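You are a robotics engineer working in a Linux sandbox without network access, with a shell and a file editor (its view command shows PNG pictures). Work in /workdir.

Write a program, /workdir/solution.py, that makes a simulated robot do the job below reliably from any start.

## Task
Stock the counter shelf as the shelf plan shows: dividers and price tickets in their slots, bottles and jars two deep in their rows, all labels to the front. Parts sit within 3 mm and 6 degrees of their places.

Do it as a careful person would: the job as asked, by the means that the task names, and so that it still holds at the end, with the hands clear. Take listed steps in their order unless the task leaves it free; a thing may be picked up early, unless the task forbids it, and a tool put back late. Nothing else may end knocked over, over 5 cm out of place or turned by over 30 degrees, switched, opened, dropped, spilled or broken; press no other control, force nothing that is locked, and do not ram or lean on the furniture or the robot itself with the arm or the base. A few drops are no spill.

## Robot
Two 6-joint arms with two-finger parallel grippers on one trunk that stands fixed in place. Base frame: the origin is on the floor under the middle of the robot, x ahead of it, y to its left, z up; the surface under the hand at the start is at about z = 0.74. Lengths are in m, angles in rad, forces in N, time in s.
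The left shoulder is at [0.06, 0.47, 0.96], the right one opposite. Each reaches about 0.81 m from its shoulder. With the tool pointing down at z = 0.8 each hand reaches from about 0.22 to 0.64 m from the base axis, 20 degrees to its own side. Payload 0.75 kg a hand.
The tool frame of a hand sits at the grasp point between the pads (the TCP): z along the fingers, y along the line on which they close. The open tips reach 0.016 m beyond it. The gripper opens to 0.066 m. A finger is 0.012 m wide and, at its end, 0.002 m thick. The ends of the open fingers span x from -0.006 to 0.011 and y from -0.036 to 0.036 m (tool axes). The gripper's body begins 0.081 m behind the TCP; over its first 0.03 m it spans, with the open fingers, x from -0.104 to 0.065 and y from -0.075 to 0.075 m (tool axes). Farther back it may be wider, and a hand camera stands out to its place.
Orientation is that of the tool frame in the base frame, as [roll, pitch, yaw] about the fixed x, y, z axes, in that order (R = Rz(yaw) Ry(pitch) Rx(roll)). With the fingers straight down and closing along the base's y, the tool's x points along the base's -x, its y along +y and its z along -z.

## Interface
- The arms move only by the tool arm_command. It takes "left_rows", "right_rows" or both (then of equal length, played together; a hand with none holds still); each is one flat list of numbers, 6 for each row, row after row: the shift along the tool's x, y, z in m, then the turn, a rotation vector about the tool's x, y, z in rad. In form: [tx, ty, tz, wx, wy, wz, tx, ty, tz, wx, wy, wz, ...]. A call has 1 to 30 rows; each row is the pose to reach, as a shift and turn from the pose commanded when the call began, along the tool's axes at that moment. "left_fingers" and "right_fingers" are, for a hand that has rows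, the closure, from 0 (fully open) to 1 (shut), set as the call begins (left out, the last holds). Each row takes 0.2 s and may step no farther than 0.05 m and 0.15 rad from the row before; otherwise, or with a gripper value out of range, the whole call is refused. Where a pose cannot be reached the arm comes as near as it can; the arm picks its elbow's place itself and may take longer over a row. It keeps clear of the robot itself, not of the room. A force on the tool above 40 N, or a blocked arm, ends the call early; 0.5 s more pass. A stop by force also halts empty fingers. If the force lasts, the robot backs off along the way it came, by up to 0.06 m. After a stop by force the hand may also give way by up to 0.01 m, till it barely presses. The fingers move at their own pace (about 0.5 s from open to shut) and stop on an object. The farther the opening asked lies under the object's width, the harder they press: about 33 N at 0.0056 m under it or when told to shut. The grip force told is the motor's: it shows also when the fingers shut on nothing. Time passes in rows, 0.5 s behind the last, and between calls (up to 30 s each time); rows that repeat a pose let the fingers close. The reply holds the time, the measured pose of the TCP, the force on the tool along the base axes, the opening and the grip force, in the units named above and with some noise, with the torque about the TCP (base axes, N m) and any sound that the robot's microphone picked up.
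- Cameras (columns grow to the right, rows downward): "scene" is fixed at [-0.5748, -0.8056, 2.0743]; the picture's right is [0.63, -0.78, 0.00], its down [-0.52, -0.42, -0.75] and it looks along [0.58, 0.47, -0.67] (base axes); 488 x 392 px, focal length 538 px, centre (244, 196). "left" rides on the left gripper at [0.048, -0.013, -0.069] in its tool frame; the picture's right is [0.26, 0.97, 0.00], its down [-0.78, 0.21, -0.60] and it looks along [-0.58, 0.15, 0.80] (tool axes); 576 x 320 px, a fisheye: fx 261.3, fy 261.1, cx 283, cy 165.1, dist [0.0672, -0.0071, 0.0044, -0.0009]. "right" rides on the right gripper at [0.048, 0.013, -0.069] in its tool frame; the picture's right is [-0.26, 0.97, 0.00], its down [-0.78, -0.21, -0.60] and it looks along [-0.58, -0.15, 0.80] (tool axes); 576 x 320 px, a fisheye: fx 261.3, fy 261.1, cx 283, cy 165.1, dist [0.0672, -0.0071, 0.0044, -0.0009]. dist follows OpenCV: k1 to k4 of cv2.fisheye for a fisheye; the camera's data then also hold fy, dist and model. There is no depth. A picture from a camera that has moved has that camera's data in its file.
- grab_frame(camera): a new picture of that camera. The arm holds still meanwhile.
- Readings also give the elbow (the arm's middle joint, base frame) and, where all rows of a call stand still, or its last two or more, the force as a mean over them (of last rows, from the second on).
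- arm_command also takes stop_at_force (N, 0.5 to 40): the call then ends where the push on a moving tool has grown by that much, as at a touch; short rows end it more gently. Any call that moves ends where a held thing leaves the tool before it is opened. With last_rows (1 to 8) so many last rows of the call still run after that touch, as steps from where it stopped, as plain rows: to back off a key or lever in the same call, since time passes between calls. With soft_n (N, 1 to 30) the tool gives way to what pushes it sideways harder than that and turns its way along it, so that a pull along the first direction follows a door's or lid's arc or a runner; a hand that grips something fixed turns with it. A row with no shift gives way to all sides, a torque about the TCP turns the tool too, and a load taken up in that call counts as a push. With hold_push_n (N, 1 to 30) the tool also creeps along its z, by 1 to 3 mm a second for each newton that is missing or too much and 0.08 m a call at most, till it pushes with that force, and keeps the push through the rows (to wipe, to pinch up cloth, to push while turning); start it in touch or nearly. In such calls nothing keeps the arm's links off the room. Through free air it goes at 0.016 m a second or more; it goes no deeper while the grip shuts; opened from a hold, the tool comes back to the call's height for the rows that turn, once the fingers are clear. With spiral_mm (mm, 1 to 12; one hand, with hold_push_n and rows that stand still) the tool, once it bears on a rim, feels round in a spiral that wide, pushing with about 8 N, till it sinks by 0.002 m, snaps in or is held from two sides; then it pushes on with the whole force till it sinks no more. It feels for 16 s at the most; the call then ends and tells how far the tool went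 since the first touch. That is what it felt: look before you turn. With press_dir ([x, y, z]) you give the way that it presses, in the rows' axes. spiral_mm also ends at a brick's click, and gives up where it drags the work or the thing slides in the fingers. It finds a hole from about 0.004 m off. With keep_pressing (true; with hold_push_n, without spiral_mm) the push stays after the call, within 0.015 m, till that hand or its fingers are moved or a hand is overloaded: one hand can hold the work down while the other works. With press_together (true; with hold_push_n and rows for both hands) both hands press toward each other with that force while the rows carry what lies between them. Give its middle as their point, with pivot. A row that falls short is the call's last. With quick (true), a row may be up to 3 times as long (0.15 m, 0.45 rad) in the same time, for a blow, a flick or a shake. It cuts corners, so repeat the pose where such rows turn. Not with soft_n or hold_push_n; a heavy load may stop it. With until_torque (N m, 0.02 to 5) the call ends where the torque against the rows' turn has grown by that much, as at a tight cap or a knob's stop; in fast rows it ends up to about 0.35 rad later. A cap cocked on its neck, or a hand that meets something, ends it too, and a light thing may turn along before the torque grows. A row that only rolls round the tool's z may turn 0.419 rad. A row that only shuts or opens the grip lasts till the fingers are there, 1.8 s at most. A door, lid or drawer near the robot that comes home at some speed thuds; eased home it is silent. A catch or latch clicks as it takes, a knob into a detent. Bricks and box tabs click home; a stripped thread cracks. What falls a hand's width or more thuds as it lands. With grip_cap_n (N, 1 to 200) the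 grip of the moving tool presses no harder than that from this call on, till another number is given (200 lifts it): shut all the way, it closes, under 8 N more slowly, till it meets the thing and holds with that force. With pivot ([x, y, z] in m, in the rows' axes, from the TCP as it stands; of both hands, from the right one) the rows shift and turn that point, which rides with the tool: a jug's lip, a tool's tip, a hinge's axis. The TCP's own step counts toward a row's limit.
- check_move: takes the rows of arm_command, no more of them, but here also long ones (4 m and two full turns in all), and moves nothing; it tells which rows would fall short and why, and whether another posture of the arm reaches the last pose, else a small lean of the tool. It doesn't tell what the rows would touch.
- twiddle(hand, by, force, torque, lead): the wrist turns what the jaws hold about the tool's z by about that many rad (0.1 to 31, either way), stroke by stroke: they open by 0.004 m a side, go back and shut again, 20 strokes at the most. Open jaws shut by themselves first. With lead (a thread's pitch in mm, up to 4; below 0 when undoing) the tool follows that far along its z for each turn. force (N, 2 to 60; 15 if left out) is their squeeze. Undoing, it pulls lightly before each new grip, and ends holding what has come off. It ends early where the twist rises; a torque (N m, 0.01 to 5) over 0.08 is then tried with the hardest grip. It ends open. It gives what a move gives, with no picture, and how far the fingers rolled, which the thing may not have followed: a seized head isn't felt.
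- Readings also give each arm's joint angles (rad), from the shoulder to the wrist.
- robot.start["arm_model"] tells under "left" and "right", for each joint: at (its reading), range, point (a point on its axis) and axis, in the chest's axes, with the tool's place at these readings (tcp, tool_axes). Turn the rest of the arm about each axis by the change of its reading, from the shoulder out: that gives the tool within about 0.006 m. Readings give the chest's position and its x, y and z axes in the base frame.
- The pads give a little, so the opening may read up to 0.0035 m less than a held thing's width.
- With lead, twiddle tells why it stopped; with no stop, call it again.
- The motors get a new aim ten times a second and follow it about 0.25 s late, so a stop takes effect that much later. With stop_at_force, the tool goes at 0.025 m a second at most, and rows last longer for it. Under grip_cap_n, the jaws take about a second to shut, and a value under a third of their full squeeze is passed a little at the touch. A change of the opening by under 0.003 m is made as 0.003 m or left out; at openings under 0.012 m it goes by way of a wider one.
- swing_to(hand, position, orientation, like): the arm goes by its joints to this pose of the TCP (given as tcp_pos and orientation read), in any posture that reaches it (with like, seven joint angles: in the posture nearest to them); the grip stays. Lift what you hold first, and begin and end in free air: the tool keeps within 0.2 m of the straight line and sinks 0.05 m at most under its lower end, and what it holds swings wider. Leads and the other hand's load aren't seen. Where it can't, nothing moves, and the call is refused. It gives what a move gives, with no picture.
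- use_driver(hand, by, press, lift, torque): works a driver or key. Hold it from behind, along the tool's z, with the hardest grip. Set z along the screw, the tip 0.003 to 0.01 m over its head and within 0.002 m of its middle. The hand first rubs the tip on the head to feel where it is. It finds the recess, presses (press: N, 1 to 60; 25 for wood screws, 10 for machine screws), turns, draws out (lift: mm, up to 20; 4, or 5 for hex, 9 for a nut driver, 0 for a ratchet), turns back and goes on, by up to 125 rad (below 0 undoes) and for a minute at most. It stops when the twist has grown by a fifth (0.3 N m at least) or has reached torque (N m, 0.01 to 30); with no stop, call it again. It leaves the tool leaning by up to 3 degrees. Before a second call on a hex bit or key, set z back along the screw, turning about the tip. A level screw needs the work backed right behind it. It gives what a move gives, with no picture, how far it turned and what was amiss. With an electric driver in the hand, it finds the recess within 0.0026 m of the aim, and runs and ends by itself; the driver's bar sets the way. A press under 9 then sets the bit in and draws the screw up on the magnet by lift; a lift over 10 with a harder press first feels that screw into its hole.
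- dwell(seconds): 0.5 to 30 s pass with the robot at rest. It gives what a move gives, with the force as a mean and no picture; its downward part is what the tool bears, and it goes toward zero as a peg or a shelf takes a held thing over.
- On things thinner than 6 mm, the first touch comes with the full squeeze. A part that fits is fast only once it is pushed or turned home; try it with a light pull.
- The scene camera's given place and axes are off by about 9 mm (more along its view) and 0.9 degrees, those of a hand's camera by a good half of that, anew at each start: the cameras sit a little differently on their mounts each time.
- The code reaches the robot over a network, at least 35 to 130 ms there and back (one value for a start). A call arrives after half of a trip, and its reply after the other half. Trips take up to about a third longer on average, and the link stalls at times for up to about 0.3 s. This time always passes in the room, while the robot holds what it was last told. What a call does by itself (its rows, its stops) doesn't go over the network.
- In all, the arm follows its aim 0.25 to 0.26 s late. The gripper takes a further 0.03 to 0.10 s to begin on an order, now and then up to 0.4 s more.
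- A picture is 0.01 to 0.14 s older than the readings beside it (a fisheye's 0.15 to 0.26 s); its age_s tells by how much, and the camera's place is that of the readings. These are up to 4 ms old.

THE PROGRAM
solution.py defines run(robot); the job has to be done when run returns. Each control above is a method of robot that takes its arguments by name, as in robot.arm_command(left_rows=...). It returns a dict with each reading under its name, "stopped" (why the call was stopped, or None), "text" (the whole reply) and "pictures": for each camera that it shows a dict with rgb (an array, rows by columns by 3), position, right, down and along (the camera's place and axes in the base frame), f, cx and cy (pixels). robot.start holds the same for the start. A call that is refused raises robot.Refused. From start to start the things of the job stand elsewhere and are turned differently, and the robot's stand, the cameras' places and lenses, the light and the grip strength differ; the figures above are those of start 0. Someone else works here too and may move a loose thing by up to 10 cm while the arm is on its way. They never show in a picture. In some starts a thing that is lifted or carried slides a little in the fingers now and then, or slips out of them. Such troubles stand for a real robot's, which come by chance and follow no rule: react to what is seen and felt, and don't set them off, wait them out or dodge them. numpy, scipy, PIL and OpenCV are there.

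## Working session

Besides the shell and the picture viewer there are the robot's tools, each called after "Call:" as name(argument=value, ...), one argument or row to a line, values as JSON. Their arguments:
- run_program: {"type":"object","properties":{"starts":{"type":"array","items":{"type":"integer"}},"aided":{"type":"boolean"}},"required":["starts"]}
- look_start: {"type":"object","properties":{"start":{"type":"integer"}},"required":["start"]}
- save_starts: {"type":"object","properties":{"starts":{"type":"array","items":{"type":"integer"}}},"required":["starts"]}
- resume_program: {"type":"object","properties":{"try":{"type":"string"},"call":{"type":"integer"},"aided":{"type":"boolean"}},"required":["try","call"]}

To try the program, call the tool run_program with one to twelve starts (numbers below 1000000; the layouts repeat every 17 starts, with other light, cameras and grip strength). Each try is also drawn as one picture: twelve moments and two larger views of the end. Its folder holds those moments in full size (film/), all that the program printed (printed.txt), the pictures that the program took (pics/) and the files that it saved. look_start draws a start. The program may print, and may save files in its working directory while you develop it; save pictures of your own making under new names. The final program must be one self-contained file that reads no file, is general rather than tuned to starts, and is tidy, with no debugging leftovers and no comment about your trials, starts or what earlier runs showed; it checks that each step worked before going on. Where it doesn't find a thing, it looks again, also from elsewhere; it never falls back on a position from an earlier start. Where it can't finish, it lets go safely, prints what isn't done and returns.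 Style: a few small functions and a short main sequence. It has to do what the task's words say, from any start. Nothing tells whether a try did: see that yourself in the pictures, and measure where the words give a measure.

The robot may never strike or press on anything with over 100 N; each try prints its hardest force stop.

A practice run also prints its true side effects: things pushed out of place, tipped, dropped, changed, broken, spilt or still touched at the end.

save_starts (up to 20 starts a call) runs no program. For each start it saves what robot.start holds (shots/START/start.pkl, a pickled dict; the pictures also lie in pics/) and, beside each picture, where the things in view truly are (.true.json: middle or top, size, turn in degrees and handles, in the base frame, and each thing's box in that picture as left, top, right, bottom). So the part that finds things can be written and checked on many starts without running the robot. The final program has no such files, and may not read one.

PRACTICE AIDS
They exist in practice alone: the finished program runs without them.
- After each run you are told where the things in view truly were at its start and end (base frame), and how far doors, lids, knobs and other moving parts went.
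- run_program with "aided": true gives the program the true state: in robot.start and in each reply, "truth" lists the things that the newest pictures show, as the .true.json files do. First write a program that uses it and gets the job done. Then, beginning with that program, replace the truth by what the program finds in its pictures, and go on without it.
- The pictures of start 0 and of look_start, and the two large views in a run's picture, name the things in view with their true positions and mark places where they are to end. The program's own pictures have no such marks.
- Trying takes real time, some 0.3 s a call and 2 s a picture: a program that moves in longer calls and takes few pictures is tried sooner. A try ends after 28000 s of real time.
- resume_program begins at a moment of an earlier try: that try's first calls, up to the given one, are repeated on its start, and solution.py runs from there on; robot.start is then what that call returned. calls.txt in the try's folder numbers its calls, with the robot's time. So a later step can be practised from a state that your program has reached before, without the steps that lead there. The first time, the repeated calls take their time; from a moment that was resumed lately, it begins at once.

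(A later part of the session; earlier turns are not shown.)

```bash
cd /workdir && wc -l src/*.py dev/*.py && cat src/a_geometry.py src/b_view.py
```

```text
   195 src/a_geometry.py
   113 src/b_view.py
   266 src/c_arm.py
   196 src/d_shelf.py
   193 src/e_things.py
    42 src/f_aLabels.py
   139 src/f_containers.py
    96 src/g_scene.py
   133 src/h_plan.py
   186 src/i_moves.py
   104 src/j_main.py
   128 dev/common.py
    49 dev/div1.py
    10 dev/full.py
    36 dev/ins1.py
    58 dev/ins2.py
    45 dev/ins3.py
    21 dev/probe.py
    50 dev/rec.py
    19 dev/settle1.py
    14 dev/surv2.py
    34 dev/survey.py
  2127 total
"""Stock the counter shelf: dividers, price tickets, bottles and jars, as the shelf plan shows.

All places are in the shelf's frame: origin under the middle of the red rail's front, x into the
shelf, y to the left, z up from the floor. Each arm first calibrates itself on the shelf's edges.
"""
import cv2
import numpy as np
from scipy.ndimage import gaussian_filter1d
from scipy.spatial.transform import Rotation

X, Y, Z = np.eye(3)


class Trouble(Exception):
    """A step did not work."""


# ---------------------------------------------------------------- poses

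def turn(axis, angle):
    """Rotation matrices about axis 0, 1 or 2, for any array of angles."""
    R = np.zeros(np.shape(angle) + (3, 3))
    i, j = (axis + 1) % 3, (axis + 2) % 3
    R[..., axis, axis] = 1
    R[..., i, i] = R[..., j, j] = np.cos(angle)
    R[..., j, i] = np.sin(angle)
    R[..., i, j] = -np.sin(angle)
    return R


def pose(p=(0, 0, 0), R=np.eye(3)):
    p, R = np.asarray(p, float), np.asarray(R, float)
    T = np.zeros(np.broadcast_shapes(p.shape[:-1], R.shape[:-2]) + (4, 4))
    T[..., :3, :3], T[..., :3, 3], T[..., 3, 3] = R, p, 1
    return T


def upright(x, y, z, yaw=0.):
    return pose((x, y, z), turn(2, yaw))


def inv(T):
    return np.linalg.inv(T)


def apply(T, points):
    return np.asarray(points, float) @ np.swapaxes(T[..., :3, :3], -1, -2) + (T[..., None, :3, 3] if T.ndim > 2 else T[:3, 3])


def shifted(T, by):
    return pose(T[..., :3, 3] + by, T[..., :3, :3])


def nudge(T, twist):
    """T after a shift and a turn along its own axes."""
    return T @ pose(twist[:3], cv2.Rodrigues(np.array(twist[3:6], float))[0])


def between(A, B):
    """The twist with which nudge takes A to B."""
    D = inv(A) @ B
    return np.concatenate([D[..., :3, 3], Rotation.from_matrix(D[..., :3, :3]).as_rotvec()], -1)


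def yaw_of(T):
    return np.arctan2(T[..., 1, 0], T[..., 0, 0])


def wrap(angle):
    return (angle + np.pi) % (2 * np.pi) - np.pi


def unit(v):
    return v / np.linalg.norm(v, axis=-1, keepdims=True)


def aim(heading, tilt, roll=0.):
    """Tool axes leaning by tilt from straight down toward heading. At roll 0 the camera is underneath."""
    return turn(2, heading) @ turn(1, np.pi - np.asarray(tilt)) @ turn(2, roll)


def lattice(*axes):
    return np.stack(np.meshgrid(*axes, indexing='ij'), -1).reshape(-1, len(axes))


def jacobian(f, x, step=1e-5):
    r = f(x)
    return r, np.stack([(f(x + step * e) - r) / step for e in np.eye(len(x))], -1)


def solve(f, spread, x=None, rounds=3, outlier=1.):
    """Robust least squares on f(x), with x held near zero by its spread. Gives x, its information and f(x)."""
    spread = np.asarray(spread, float)
    x = np.zeros(len(spread)) if x is None else x
    for _ in range(rounds):
        r, J = jacobian(f, x)
        w = 1 / (1 + (r / outlier) ** 2)
        H = J.T @ (J * w[:, None]) + np.diag(spread ** -2)
        x = x - np.linalg.solve(H, J.T @ (w * r) + x / spread ** 2)
    return x, H, f(x)


# ---------------------------------------------------------------- solids

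def block(low, high, T=np.eye(4)):
    """A solid is its middle's pose, its half sizes and a radius that is added round about its z."""
    low, high = np.array(low, float), np.array(high, float)
    return T @ pose((low + high) / 2), abs(high - low) / 2, 0.


def column(radius, low, high, T):
    return T @ pose((0, 0, (low + high) / 2)), np.array([0, 0, (high - low) / 2]), radius


def ball(middle, radius):
    return pose(middle), np.zeros(3), radius


def skin(solid):
    """Points spread over a solid's surface."""
    T, half, radius = solid
    grid = lattice(np.linspace(-1, 1, 3 if radius else 5), (-1, 0, 1), (-1, 0, 1))
    return apply(T, grid * half + radius * unit(grid * (1, 1, 0) + 1e-9))


def distance(points, solid):
    T, half, radius = solid
    if not half.any():
        return np.linalg.norm(points - T[:3, 3], axis=-1) - radius
    d = abs((points - T[:3, 3]) @ T[:3, :3]) - half
    side = np.hypot(np.maximum(d[..., 0], 0), np.maximum(d[..., 1], 0)) - radius
    return np.hypot(np.maximum(side, 0), np.maximum(d[..., 2], 0)) + np.minimum(np.maximum(side, d[..., 2]), 0)


def gap(points, radii, solids, most=.04):
    """The least distance from balls to solids, up to most."""
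    out = np.full(points.shape[:-2], most)
    if points.size:
        low, high = points.reshape((-1,) + points.shape[-2:]).min(0), points.reshape((-1,) + points.shape[-2:]).max(0)
        for T, half, radius in solids:
            size = abs(T[:3, :3]) @ half + radius + most + radii[:, None]
            near = ((low < T[:3, 3] + size) & (high > T[:3, 3] - size)).all(1)
            if near.any():
                out = np.minimum(out, (distance(points[..., near, :], (T, half, radius)) - radii[near]).min(-1))
    return out


def hidden(eye, points, solids):
    """Which points lie behind one of the solids, as seen from eye."""
    out = np.zeros(np.broadcast_shapes(np.shape(eye), points.shape)[:-1], bool)
    for T, half, radius in solids:
        start, way = (eye - T[:3, 3]) @ T[:3, :3], (points - eye) @ T[:3, :3] + 1e-12
        size = half + (radius, radius, 0 if half.any() else radius)
        a, b = (-size - start) / way, (size - start) / way
        enter, leave = np.minimum(a, b), np.maximum(a, b)
        if radius:
            flat = (way[..., :2] ** 2).sum(-1)
            mid = -(way * start)[..., :2].sum(-1) / flat
            spread = np.sqrt(np.maximum(mid ** 2 - ((start[..., :2] ** 2).sum(-1) - radius ** 2) / flat, 0))
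            enter[..., 0], leave[..., 0] = mid - spread, mid + spread
        enter, leave = enter.max(-1), leave.min(-1)
        out |= (enter < leave) & (leave > 0) & (enter < 1 - .002 / np.linalg.norm(way, axis=-1))
    return out


# ---------------------------------------------------------------- kinematics

LIMITS = np.array([[-3.054, -1.815, .035, -3.054, -1.833, -3.054], [3.054, 1.222, 3.107, 3.054, 1.85, 3.054]])
UPPER_ARM, ELBOW_BEND, FOREARM, HAND = np.hypot(.0595, .3), np.arctan2(.0595, .3), .3, .1998


def shoulder(side):
    return np.array([.06, .47 * side, .96])


def links(side, q):
    """Frames of the elbow, the wrist and the tool for joint angles q, in the base frame."""
    upper = turn(2, -side * q[..., 0]) @ turn(1, q[..., 1])
    elbow = pose(shoulder(side) + upper @ (.0595, 0, .3), upper @ turn(1, q[..., 2]))
    wrist = elbow @ pose((0, 0, FOREARM), turn(2, -side * q[..., 3]) @ turn(1, q[..., 4]))
    return elbow, wrist, wrist @ pose((0, 0, HAND), turn(2, -side * q[..., 5]))


def inverse_kinematics(side, T):
    """Joint angles for tool poses T, with the elbow up and the wrist bent forward; nan out of reach."""
    w = T[..., :3, 3] - HAND * T[..., :3, 2] - shoulder(side)
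    heading, r = np.arctan2(w[..., 1], w[..., 0]), np.hypot(w[..., 0], w[..., 1])
    c = (r ** 2 + w[..., 2] ** 2 - UPPER_ARM ** 2 - FOREARM ** 2) / (2 * UPPER_ARM * FOREARM)
    bend = np.arccos(np.where(abs(c) < 1, c, np.nan))
    lean = np.arctan2(r, w[..., 2]) - np.arctan2(FOREARM * np.sin(bend), UPPER_ARM + FOREARM * c)
    M = np.swapaxes(turn(2, heading) @ turn(1, lean + bend), -1, -2) @ T[..., :3, :3]
    return np.stack([-side * heading, lean - ELBOW_BEND, bend + ELBOW_BEND, -side * np.arctan2(M[..., 1, 2], M[..., 0, 2]),
                     np.arccos(np.clip(M[..., 2, 2], -1, 1)), -side * np.arctan2(M[..., 2, 1], -M[..., 2, 0])], -1)


# ---------------------------------------------------------------- pictures

# A finger in the tool frame, y from its pad: two convex parts, and the corners of its outline.
FINGER_PARTS = [np.array([[9.2, 0, 16], [-1.1, 0, 16], [-26, 6, -60], [-26, 24, -60], [21.5, 25.5, -42], [21, 3, -40]]) / 1000,
                np.array([[x, y, z] for x, z in [(0, -70), (0, -40), (22, -40), (28, -47), (29, -56), (27, -70)] for y in (3, 25)]) / 1000]
FINGER_OUTLINE = np.array([[16.3, 15.6, -20], [9, .06, 16], [-1.18, -.11, 15.64], [-16.35, 3.78, -30]]) / 1000


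def both_fingers(points, opening):
    return [(points + Y * opening / 2) * (1, side, 1) for side in (1, -1)]


class View:
    """A picture of a hand's fisheye camera; T is the camera's place."""

    def __init__(self, picture, arm):
        self.rgb = picture['rgb'].astype(np.float32)
        self.focal = np.array([picture['f'], picture['fy']])
        self.centre = np.array([picture['cx'], picture['cy']]) - .5
        self.lens = np.r_[np.array(picture['dist'])[::-1], 1]
        self.q, self.opening, self.screens = arm.q, arm.opening, arm.other.solids()
        self.locate(arm)

    def locate(self, arm):
        """Take the camera's place and the fingers' shadow from the arm's present calibration."""
        self.mount, self.T = arm.mount, arm.tool(self.q) @ arm.mount
        mask = np.zeros(self.rgb.shape[:2], np.uint8)
        t = np.linspace(0, 1, 9)[:, None, None, None]
        for part in FINGER_PARTS:
            for V in both_fingers(part, self.opening):
                uv = self.project((V[:, None] * t + V * (1 - t)).reshape(-1, 3), self.mount)
                cv2.fillConvexPoly(mask, cv2.convexHull(np.int32(uv.clip(-900, 1500))), 1)
        v, u = np.indices(mask.shape)
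        mask[np.hypot(u - self.centre[0], v - self.centre[1]) > 298] = 1
        mask[[0, -1]] = mask[:, [0, -1]] = 1
        self.free = np.float32(cv2.dilate(mask, np.ones((7, 7))) == 0)
        self.brightness = np.percentile(self.rgb[self.free > 0].mean(1), 60)

    def project(self, points, T=None):
        T = self.T if T is None else T
        P = (np.asarray(points, float) - T[:3, 3]) @ T[:3, :3]
        r = np.hypot(P[..., 0], P[..., 1]) + 1e-12
        angle = np.minimum(np.arctan2(r, P[..., 2]), 1.5)
        return P[..., :2] * (angle * np.polyval(self.lens, angle ** 2) / r)[..., None] * self.focal + self.centre

    def from_above(self, middle, span, z):
        """The level z round a point as a map with a pixel to the millimetre: red, green, blue, and whether it shows."""
        steps = np.arange(int(span * 2000)) / 1000 - span
        grid = lattice(steps + middle[1], steps + middle[0], [z])[:, [1, 0, 2]]
        return sample(np.dstack([self.rgb, self.free]), self.project(grid)).reshape(len(steps), -1, 4)

    def sees(self, uv):
        return sample(self.free, uv) > .99

    def shows(self, points, solids):
        return self.sees(self.project(points)) & ~hidden(self.T[:3, 3], points, [*solids, *self.screens])


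def sample(image, uv):
    uv = np.asarray(uv, np.float32)
    flat = uv.reshape(-1, 2)
    padded = np.concatenate([flat, np.zeros((1024 - len(flat) % 1024, 2), np.float32)]).reshape(-1, 1024, 2)
    out = cv2.remap(image, padded, None, cv2.INTER_LINEAR)
    return out.reshape((-1,) + image.shape[2:])[:len(flat)].reshape(uv.shape[:-1] + image.shape[2:])


def edge(a, b, count, inward=(0, 0, 0), colour=(0, 0, 0)):
    """Rows of point, direction, inward direction and the step in colour that is met on going inward."""
    a, b = np.array(a, float), np.array(b, float)
    t = (np.arange(count)[:, None] + .5) / count
    return np.c_[a + t * (b - a), np.tile(np.r_[unit(b - a), inward, colour], (count, 1))]


def edge_normals(view, edges, T):
    """Pixels of the edge points and the inward normals there, for a camera at T."""
    uv = view.project(edges[:, :3], T)
    normal = unit(view.project(edges[:, :3] + 1e-3 * edges[:, 3:6], T) - uv + 1e-9)[:, ::-1] * (1, -1)
    inward = ((view.project(edges[:, :3] + 1e-3 * edges[:, 6:9], T) - uv) * normal).sum(1)
    return uv, normal * np.where(inward < 0, -1, 1)[:, None]


def strips(image, uv, normal, reach):
    """The picture along each normal in half pixels, averaged a little along the edge."""
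    steps = np.arange(-reach - 2, reach + 2.01, .5)
    along = normal[:, None, None, ::-1] * (1, -1) * np.array([-1.5, 0, 1.5])[:, None, None]
    values = sample(image, uv[:, None, None] + steps[:, None] * normal[:, None, None] + along).mean(1)
    return steps, gaussian_filter1d(values, 1.2, axis=1)


def strongest(steps, slope, reach):
    """Place and height of each row's best peak within reach; the height is 0 where there is none."""
    slope = np.where(abs(steps) <= reach + .5, slope, -1e9)
    k = np.argmax(slope * np.exp(-.15 * (steps / reach) ** 2), 1)
    a, b, c = (slope[np.arange(len(k)), k + i] for i in (-1, 0, 1))
    peak = (np.minimum(a, c) > -1e8) & (b >= np.maximum(a, c))
    return steps[k] + .25 * peak * (a - c) / np.minimum(a - 2 * b + c, -1e-6), b * peak


def edge_slopes(view, edges, uv, normal, reach):
    """The step in colour along each normal: of the kind that the edge names, or of any kind if it names none."""
    steps, values = strips(view.rgb, uv, normal, reach)
    slope = 2 * np.gradient(values, axis=1)
    named = np.einsum('nsc,nc->ns', slope, edges[:, 9:12])
    return steps, np.where(edges[:, 9:12].any(1)[:, None], named, np.linalg.norm(slope, axis=2) / 1.7)


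def find_edges(view, edges, T, reach):
    """Seek each edge point along its normal. Gives the pixels found, the normals and the edges' strength."""
    uv, normal = edge_normals(view, edges, T)
    offset, strength = strongest(*edge_slopes(view, edges, uv, normal, reach), reach)
    return uv + offset[:, None] * normal, normal, strength
```

```bash
cd /workdir && cat src/c_arm.py
```

```text
# ---------------------------------------------------------------- an arm

OPEN, PAD, ELBOW_ROOM = .066, np.array([.004, 0, .011]), .014
# Balls (x, y, z, radius) in the tool frame: along a finger's two ridges and its knuckle, and in the left hand's body.
FINGER_BALLS = np.array([(x, 1 + .22 * d, 15 - d, 1.5 + .2 * d) for d in (0, 3, 7, 12, 18, 25, 34, 45, 58)
                         for x in (8, -.14 * d)] + [(17, 14, -53, 13), (10, 14, -70, 14), (-13, 14, -62, 14)]) / 1000
HAND_BALLS = np.array([(0, y, -102, 26) for y in (-54, -27, 0, 27, 54)] + [(52, -13, -82, 15), (36, -13, -95, 13)]
                      + [(-80, y, -118, 27) for y in (-14, 14)] + [(-48, 0, -125, 26), (0, 0, -150, 42), (0, 0, -200, 45)]) / 1000
# The trunk in the base frame: its bar, and the two shoulders on it.
TRUNK = [block((-.3, -.62, 0), (.177, .62, .84))] + [solid for side in (1, -1) for solid in (
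    block((-.1, .4 * side, 0), (.162, .54 * side, .9)), column(.08, -.2, .06, pose(shoulder(side))))]


def hand_balls(opening, side):
    return (np.vstack([*both_fingers(FINGER_BALLS[:, :3], opening), HAND_BALLS[:, :3] * (1, side, 1)]),
            np.r_[FINGER_BALLS[:, 3], FINGER_BALLS[:, 3], HAND_BALLS[:, 3]])


def comfort(q):
    """How far joint angles keep from their limits, a straight elbow and a straight wrist; -1 out of reach."""
    margins = np.concatenate([q - LIMITS[0] - .08, LIMITS[1] - q - (.08, .04, .08, .08, .08, .08), (q[..., 2:3] - ELBOW_BEND - .18) * .45, q[..., 4:5] - .18], -1)
    return np.nan_to_num(margins.min(-1), nan=-1)


def smooth(path):
    return comfort(path).min() > -.07 and abs(np.diff(path, axis=0)).max() < .3


class Arm:
    """One arm with its calibration. q is what the motors read, T the true place of the tool, hold the load's place in it."""

    def __init__(self, robot, name):
        self.robot, self.name, self.side = robot, name, 1 if name == 'left' else -1
        self.base, self.offset = np.eye(4), np.zeros(6)
        along, right = unit(np.array([-.577, .153 * self.side, .802])), np.array([.256 * self.side, .967, 0])
        right = unit(right - along * (right @ along))
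        self.mount = pose((.048, -.013 * self.side, -.0695), np.c_[right, np.cross(along, right), along])
        self.heading, self.bias = np.ones(6), np.zeros(6)
        self.other = self.load = self.hold = self.open_view = None
        self.stopped = False
        self.read(robot.start)
        self.command = self.target = self.q

    def read(self, reply):
        """Take the readings; the finer reading of the TCP smooths the encoders' steps."""
        q = np.delete(reply[self.name + '_joint angles'], 2)
        at = np.array(reply[self.name + '_tcp_pos'])
        self.q = q + solve(lambda d: (links(self.side, q + d)[2][:3, 3] - at) / .00015, [.0006] * 6, rounds=1, outlier=1e3)[0]
        self.opening = reply[self.name + '_opening']
        if self.load:
            self.load.T = self.T @ self.hold

    def tool(self, q):
        return self.base @ links(self.side, q + self.offset)[2]

    @property
    def T(self):
        return self.tool(self.q)

    @property
    def shoulder(self):
        return apply(self.base, shoulder(self.side))

    @property
    def home(self):
        return self.base @ pose((.24, .47 * self.side, 1.06), aim(0, 0))

    def joints(self, T):
        return inverse_kinematics(self.side, inv(self.base) @ T) - self.offset

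    def drawn_in(self, T, stretch=.595):
        """Tool poses moved level toward the shoulder as far as it takes to bring them within reach."""
        w = T[..., :3, 3] - HAND * T[..., :3, 2] - self.shoulder
        out = np.hypot(w[..., 0], w[..., 1])
        too_far = np.maximum(out - np.sqrt(np.maximum(stretch ** 2 - w[..., 2] ** 2, 0)), 0)
        return shifted(T, -w * (1, 1, 0) * (too_far / out)[..., None])

    def raised(self, T, height):
        """Joint angles for a tool pose, with only the shoulder lifted by this height."""
        return self.joints(T) - np.eye(6)[1] * height / np.hypot(*(T[:2, 3] - self.shoulder[:2]))

    def balls(self, q, opening):
        """Middles and radii of balls that fill the forearm, the fingers and the hand."""
        elbow, _, tool = (self.base @ T for T in links(self.side, q + self.offset))
        forearm = apply(elbow, np.outer(np.linspace(.05, FOREARM, 7), Z))
        local, radii = hand_balls(opening, self.side)
        return np.concatenate([forearm, apply(tool, local)], -2), np.r_[[.04] * 7, radii]

    def solids(self, q=None, opening=None, room=0):
        balls = self.balls(self.q if q is None else q, self.opening if opening is None else opening)
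        return [ball(middle, radius + room) for middle, radius in zip(*balls)]

    def clearance(self, q, opening, solids, load=()):
        """The room between the arm and the solids or the trunk, with a load given as solids in the tool frame."""
        solids = [*solids, *((self.base @ T, half, radius) for T, half, radius in TRUNK)]
        room = gap(*self.balls(q, opening), solids)
        for points in map(skin, load):
            room = np.minimum(room, gap(apply(self.tool(q), points), np.zeros(len(points)), solids))
        return room

    def look(self):
        return View(self.robot.grab_frame(camera=self.name)['pictures'][self.name], self)

    def lag(self, q, heading):
        """By how much joints that move this way rest off their command, from friction and weight."""
        out = np.hypot(*(links(self.side, q)[1][:2, 3] - shoulder(self.side)[:2]))
        rising = np.array([.002, .012 + .066 * out, .016, .002, .002, .003])
        falling = np.array([-.002, .004, .001, -.001, -.002, -.003])
        torque = -jacobian(lambda q: self.tool(q)[2:3, 3], q)[1][0] * self.load.WEIGHT if self.load else 0
        return np.where(heading < 0, rising, falling) + torque * np.array([0, .008, 0, .035, .02, 0]) + self.bias

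    def swing(self, q):
        """Go by the joints; from then on the pose that the robot holds as commanded is known."""
        T = links(self.side, q)[2]
        try:
            self.read(self.robot.swing_to(hand=self.name, position=T[:3, 3].tolist(), like=np.insert(q, 2, 0).tolist(),
                                          orientation=Rotation.from_matrix(T[:3, :3]).as_euler('xyz').tolist()))
        except self.robot.Refused as refusal:
            raise Trouble(f'the {self.name} arm cannot swing: {refusal}')
        self.command, self.target, self.stopped = q, self.q, False

    def send(self, commands, opening=None):
        """Play joint commands as rows, putting in more rows where a step would be too long."""
        rows, options = [self.command], {}
        for q in commands:
            step = between(*links(self.side, np.array([rows[-1], q]))[2])
            count = int(max(np.linalg.norm(step[:3]) / .04, np.linalg.norm(step[3:]) / .12)) + 1
            rows += list(np.linspace(rows[-1], q, count + 1)[1:])
        if opening is not None:
            options[self.name + '_fingers'] = float(np.clip(1 - opening / OPEN, 0, 1))
        for first in range(0, len(rows) - 1, 30):
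            poses = links(self.side, np.array(rows[first:first + 31]))[2]
            options[self.name + '_rows'] = between(poses[0], poses[1:]).ravel().tolist()
            reply = self.robot.arm_command(**options)
            self.read(reply)
            self.command = rows[first + len(poses) - 1]
            if reply['stopped'] or 'out of reach' in reply['text']:
                self.command, self.target, self.stopped = self.q, self.q, True
                raise Trouble(f'the {self.name} arm has stopped: {reply["stopped"] or "out of reach"}')

    def grip(self, opening):
        self.send([self.command] * 2, opening)

    def holds(self, thing):
        return abs(self.opening - thing.GRIPPED) < .002 + .05 * thing.GRIPPED

    def follow(self, path, rest=1, opening=None):
        """Lead the joints along a path, with each command set ahead by the joint's lag."""
        commands, before = [], self.target
        for q in path:
            moving = abs(q - before) > .001
            self.heading = np.where(moving, np.sign(q - before), self.heading)
            before = np.where(moving, q, before)
            commands.append(q - self.lag(q, self.heading))
        self.target = path[-1]
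        self.send(commands + commands[-1:] * rest, opening)

    def straight(self, q, goal):
        """Joint angles along the tool's straight way from q to a pose."""
        start = self.tool(q)
        step = between(start, goal)
        t = np.linspace(0, 1, int(max(np.linalg.norm(step[:3]) / .005, np.linalg.norm(step[3:]) / .03)) + 2)[:, None]
        return self.joints(start @ pose(t * step[:3], Rotation.from_rotvec(t * step[3:]).as_matrix()))

    def paced(self, path, pace):
        """The path in rows that each move the tool by about pace."""
        T = self.tool(path)
        step = between(T[:-1], T[1:])
        size = np.max([np.linalg.norm(step[:, :3], axis=1), np.linalg.norm(step[:, 3:], axis=1) / 3, abs(np.diff(path, axis=0)).max(1) / 4], 0)
        length = np.r_[0, np.cumsum(size + 1e-9)]
        at = np.linspace(0, length[-1], int(length[-1] / pace) + 2)[1:]
        return np.stack([np.interp(at, length, joint) for joint in path.T], 1)

    def line(self, goal, pace=.012):
        path = self.straight(self.target, goal)
        if np.isnan(path).any():
            raise Trouble(f'the {self.name} arm does not reach that far')
        self.follow(self.paced(path, pace))

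    def rise(self, height):
        self.line(self.drawn_in(shifted(self.tool(self.target), Z * height), .604), .005)

    def miss(self, target, point):
        """How far a point of the tool frame rests off the arc on which the shoulder lowers it through its place, and how far above."""
        now, there, lower = apply(self.tool(np.array([self.q, target, target + np.eye(6)[1] * .001])), [point])[:, 0]
        return now - there - (lower - there) * (1, 1, 0) * (now - there)[2] / (lower - there)[2]

    def settle(self, target, point, within, tries=5):
        """Rest with a point of the tool frame at its place for these joint angles. Joints stick, so each try starts afresh from above."""
        goal = self.tool(target)
        back = self.joints(self.drawn_in(shifted(goal, Z * .008), .604)) - target
        back[2:] = np.copysign(np.maximum(abs(back[2:]), .014), back[2:])
        for attempt in range(tries + 1):
            self.follow([target + back * s for s in (1, 1, .7, .45, .25, .1, 0)] if attempt else self.paced(np.array([self.target, target]), .004))
            if np.linalg.norm(self.miss(target, point) / within) < 1:
                return True
            self.bias = self.bias + .5 * (self.q - target).clip(-.02, .02)
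        return False

    def levelled(self, path):
        """A path with the wrist set so that what is upright at its start stays upright, where the wrist allows it."""
        T = self.tool(path)
        up = T[:, :3, :3] @ T[0, 2, :3]
        swing = unit(np.cross(up, Z) + 1e-12) * np.arccos(up[:, 2:].clip(-1, 1))
        R = Rotation.from_rotvec(swing - np.linspace(0, 1, len(path))[:, None] * swing[-1]).as_matrix() @ T[:, :3, :3]
        level = self.joints(pose(T[:, :3, 3] + HAND * (R[:, :, 2] - T[:, :3, 2]), R))
        return level if smooth(level) else path

    def direct_route(self, start, goal, solids, opening, load):
        """Legs of a clear way between two postures: up or back, across, and down again."""
        ends = self.tool(np.array([start, goal]))
        margins = np.minimum(self.clearance(np.array([start, goal]), opening, solids, load) - .004, .018)
        for height in np.arange(ends[:, 2, 3].min(), 1.25, .025):
            for back, stretch in (0, .602), (0, .56), (0, .5), (.07, .58):
                tops = self.drawn_in(shifted(ends, np.outer(np.maximum(height - ends[:, 2, 3], 0), Z) - back * ends[:, :3, 2]), stretch)
                up, down = self.straight(start, tops[0]), self.straight(goal, tops[1])[::-1]
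                if smooth(up) and smooth(down):
                    across = np.linspace(up[-1], down[0], 40)
                    across = self.levelled(across) if load else across
                    if all(self.clearance(leg, opening, solids, load).min() > margin for leg, margin in zip((across, up, down), (.018, *margins))):
                        return [leg for leg in (up, across, down) if np.ptp(leg, axis=0).max() > .01] or [np.array([start, goal])]
        return None

    def route(self, start, goal, solids, opening=OPEN, load=()):
        """Legs of a clear way between two postures, by way of home where need be; None if there is none."""
        if np.isnan([start, goal]).any():
            return None
        legs = self.direct_route(start, goal, solids, opening, load)
        if legs:
            return legs
        home = self.joints(pose(self.home[:3, 3], self.tool(start)[:3, :3]) if load else self.home)
        legs = comfort(home) > 0 and self.direct_route(start, home, solids, opening, load)
        rest = legs and self.direct_route(home, goal, solids, opening, load)
        return legs + rest if rest else None

    def go(self, goal, solids):
        """Go to a posture by a clear way, more slowly with a load."""
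        legs = self.route(self.target, goal, solids, self.opening, self.load.solids(self.hold) if self.load else ())
        if legs is None:
            raise Trouble(f'the {self.name} arm finds no clear way')
        self.bias = np.zeros(6)
        self.follow(np.vstack([np.vstack([self.paced(leg, .024 if self.load else .036), leg[-1]]) for leg in legs]))

    def face(self, marks, toward, reach, solids):
        """Go where the camera shows the marks past the fingers, as nearly as can be from this far off in the direction toward."""
        choices = lattice(np.radians(np.arange(-180, 180, 12)), np.radians(np.arange(0, 111, 10)), np.radians([0, 90, 180, 270]),
                          (-.3, -.08, .15), (.8, 1, 1.25, 1.6, 2.1))
        R = aim(*choices[:, :3].T)
        camera = R @ self.mount[:3, :3]
        back = -camera @ turn(0, -choices[:, 3])[:, :, 2:]
        eyes = np.mean(marks, 0) + back[..., 0] * reach * choices[:, 4:]
        q = self.joints(pose(eyes - R @ self.mount[:3, 3], R))
        cost = (3 * ((back[..., 0] - unit(np.array(toward, float))) ** 2).sum(1) + abs(np.log(choices[:, 4])) + .3 * abs(choices[:, 3] + .08)
                + .05 * abs(q - self.q).sum(1) + .1 * np.maximum(abs(q[:, 3]) - 1.5, 0))
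        fit = np.flatnonzero(comfort(q) > 0)
        fit = fit[np.argsort(cost[fit])][:2000]
        fit = fit[self.clearance(q[fit], OPEN, solids) > .022]
        shown = self.open_view.sees(self.open_view.project((marks - eyes[fit, None]) @ camera[fit], np.eye(4)))
        screens = [solid for solid in solids if solid[1].any() and distance(marks, solid).min() > 0]
        shown &= ~hidden(eyes[fit, None], marks, screens + self.other.solids())
        for k in fit[np.argsort(cost[fit] - 3 * shown.mean(1))][:12]:
            if self.route(self.target, q[k], solids):
                if self.opening < OPEN - .003:
                    self.grip(OPEN)
                return self.go(q[k], solids)
        raise Trouble(f'the {self.name} arm finds no place to look from')
```

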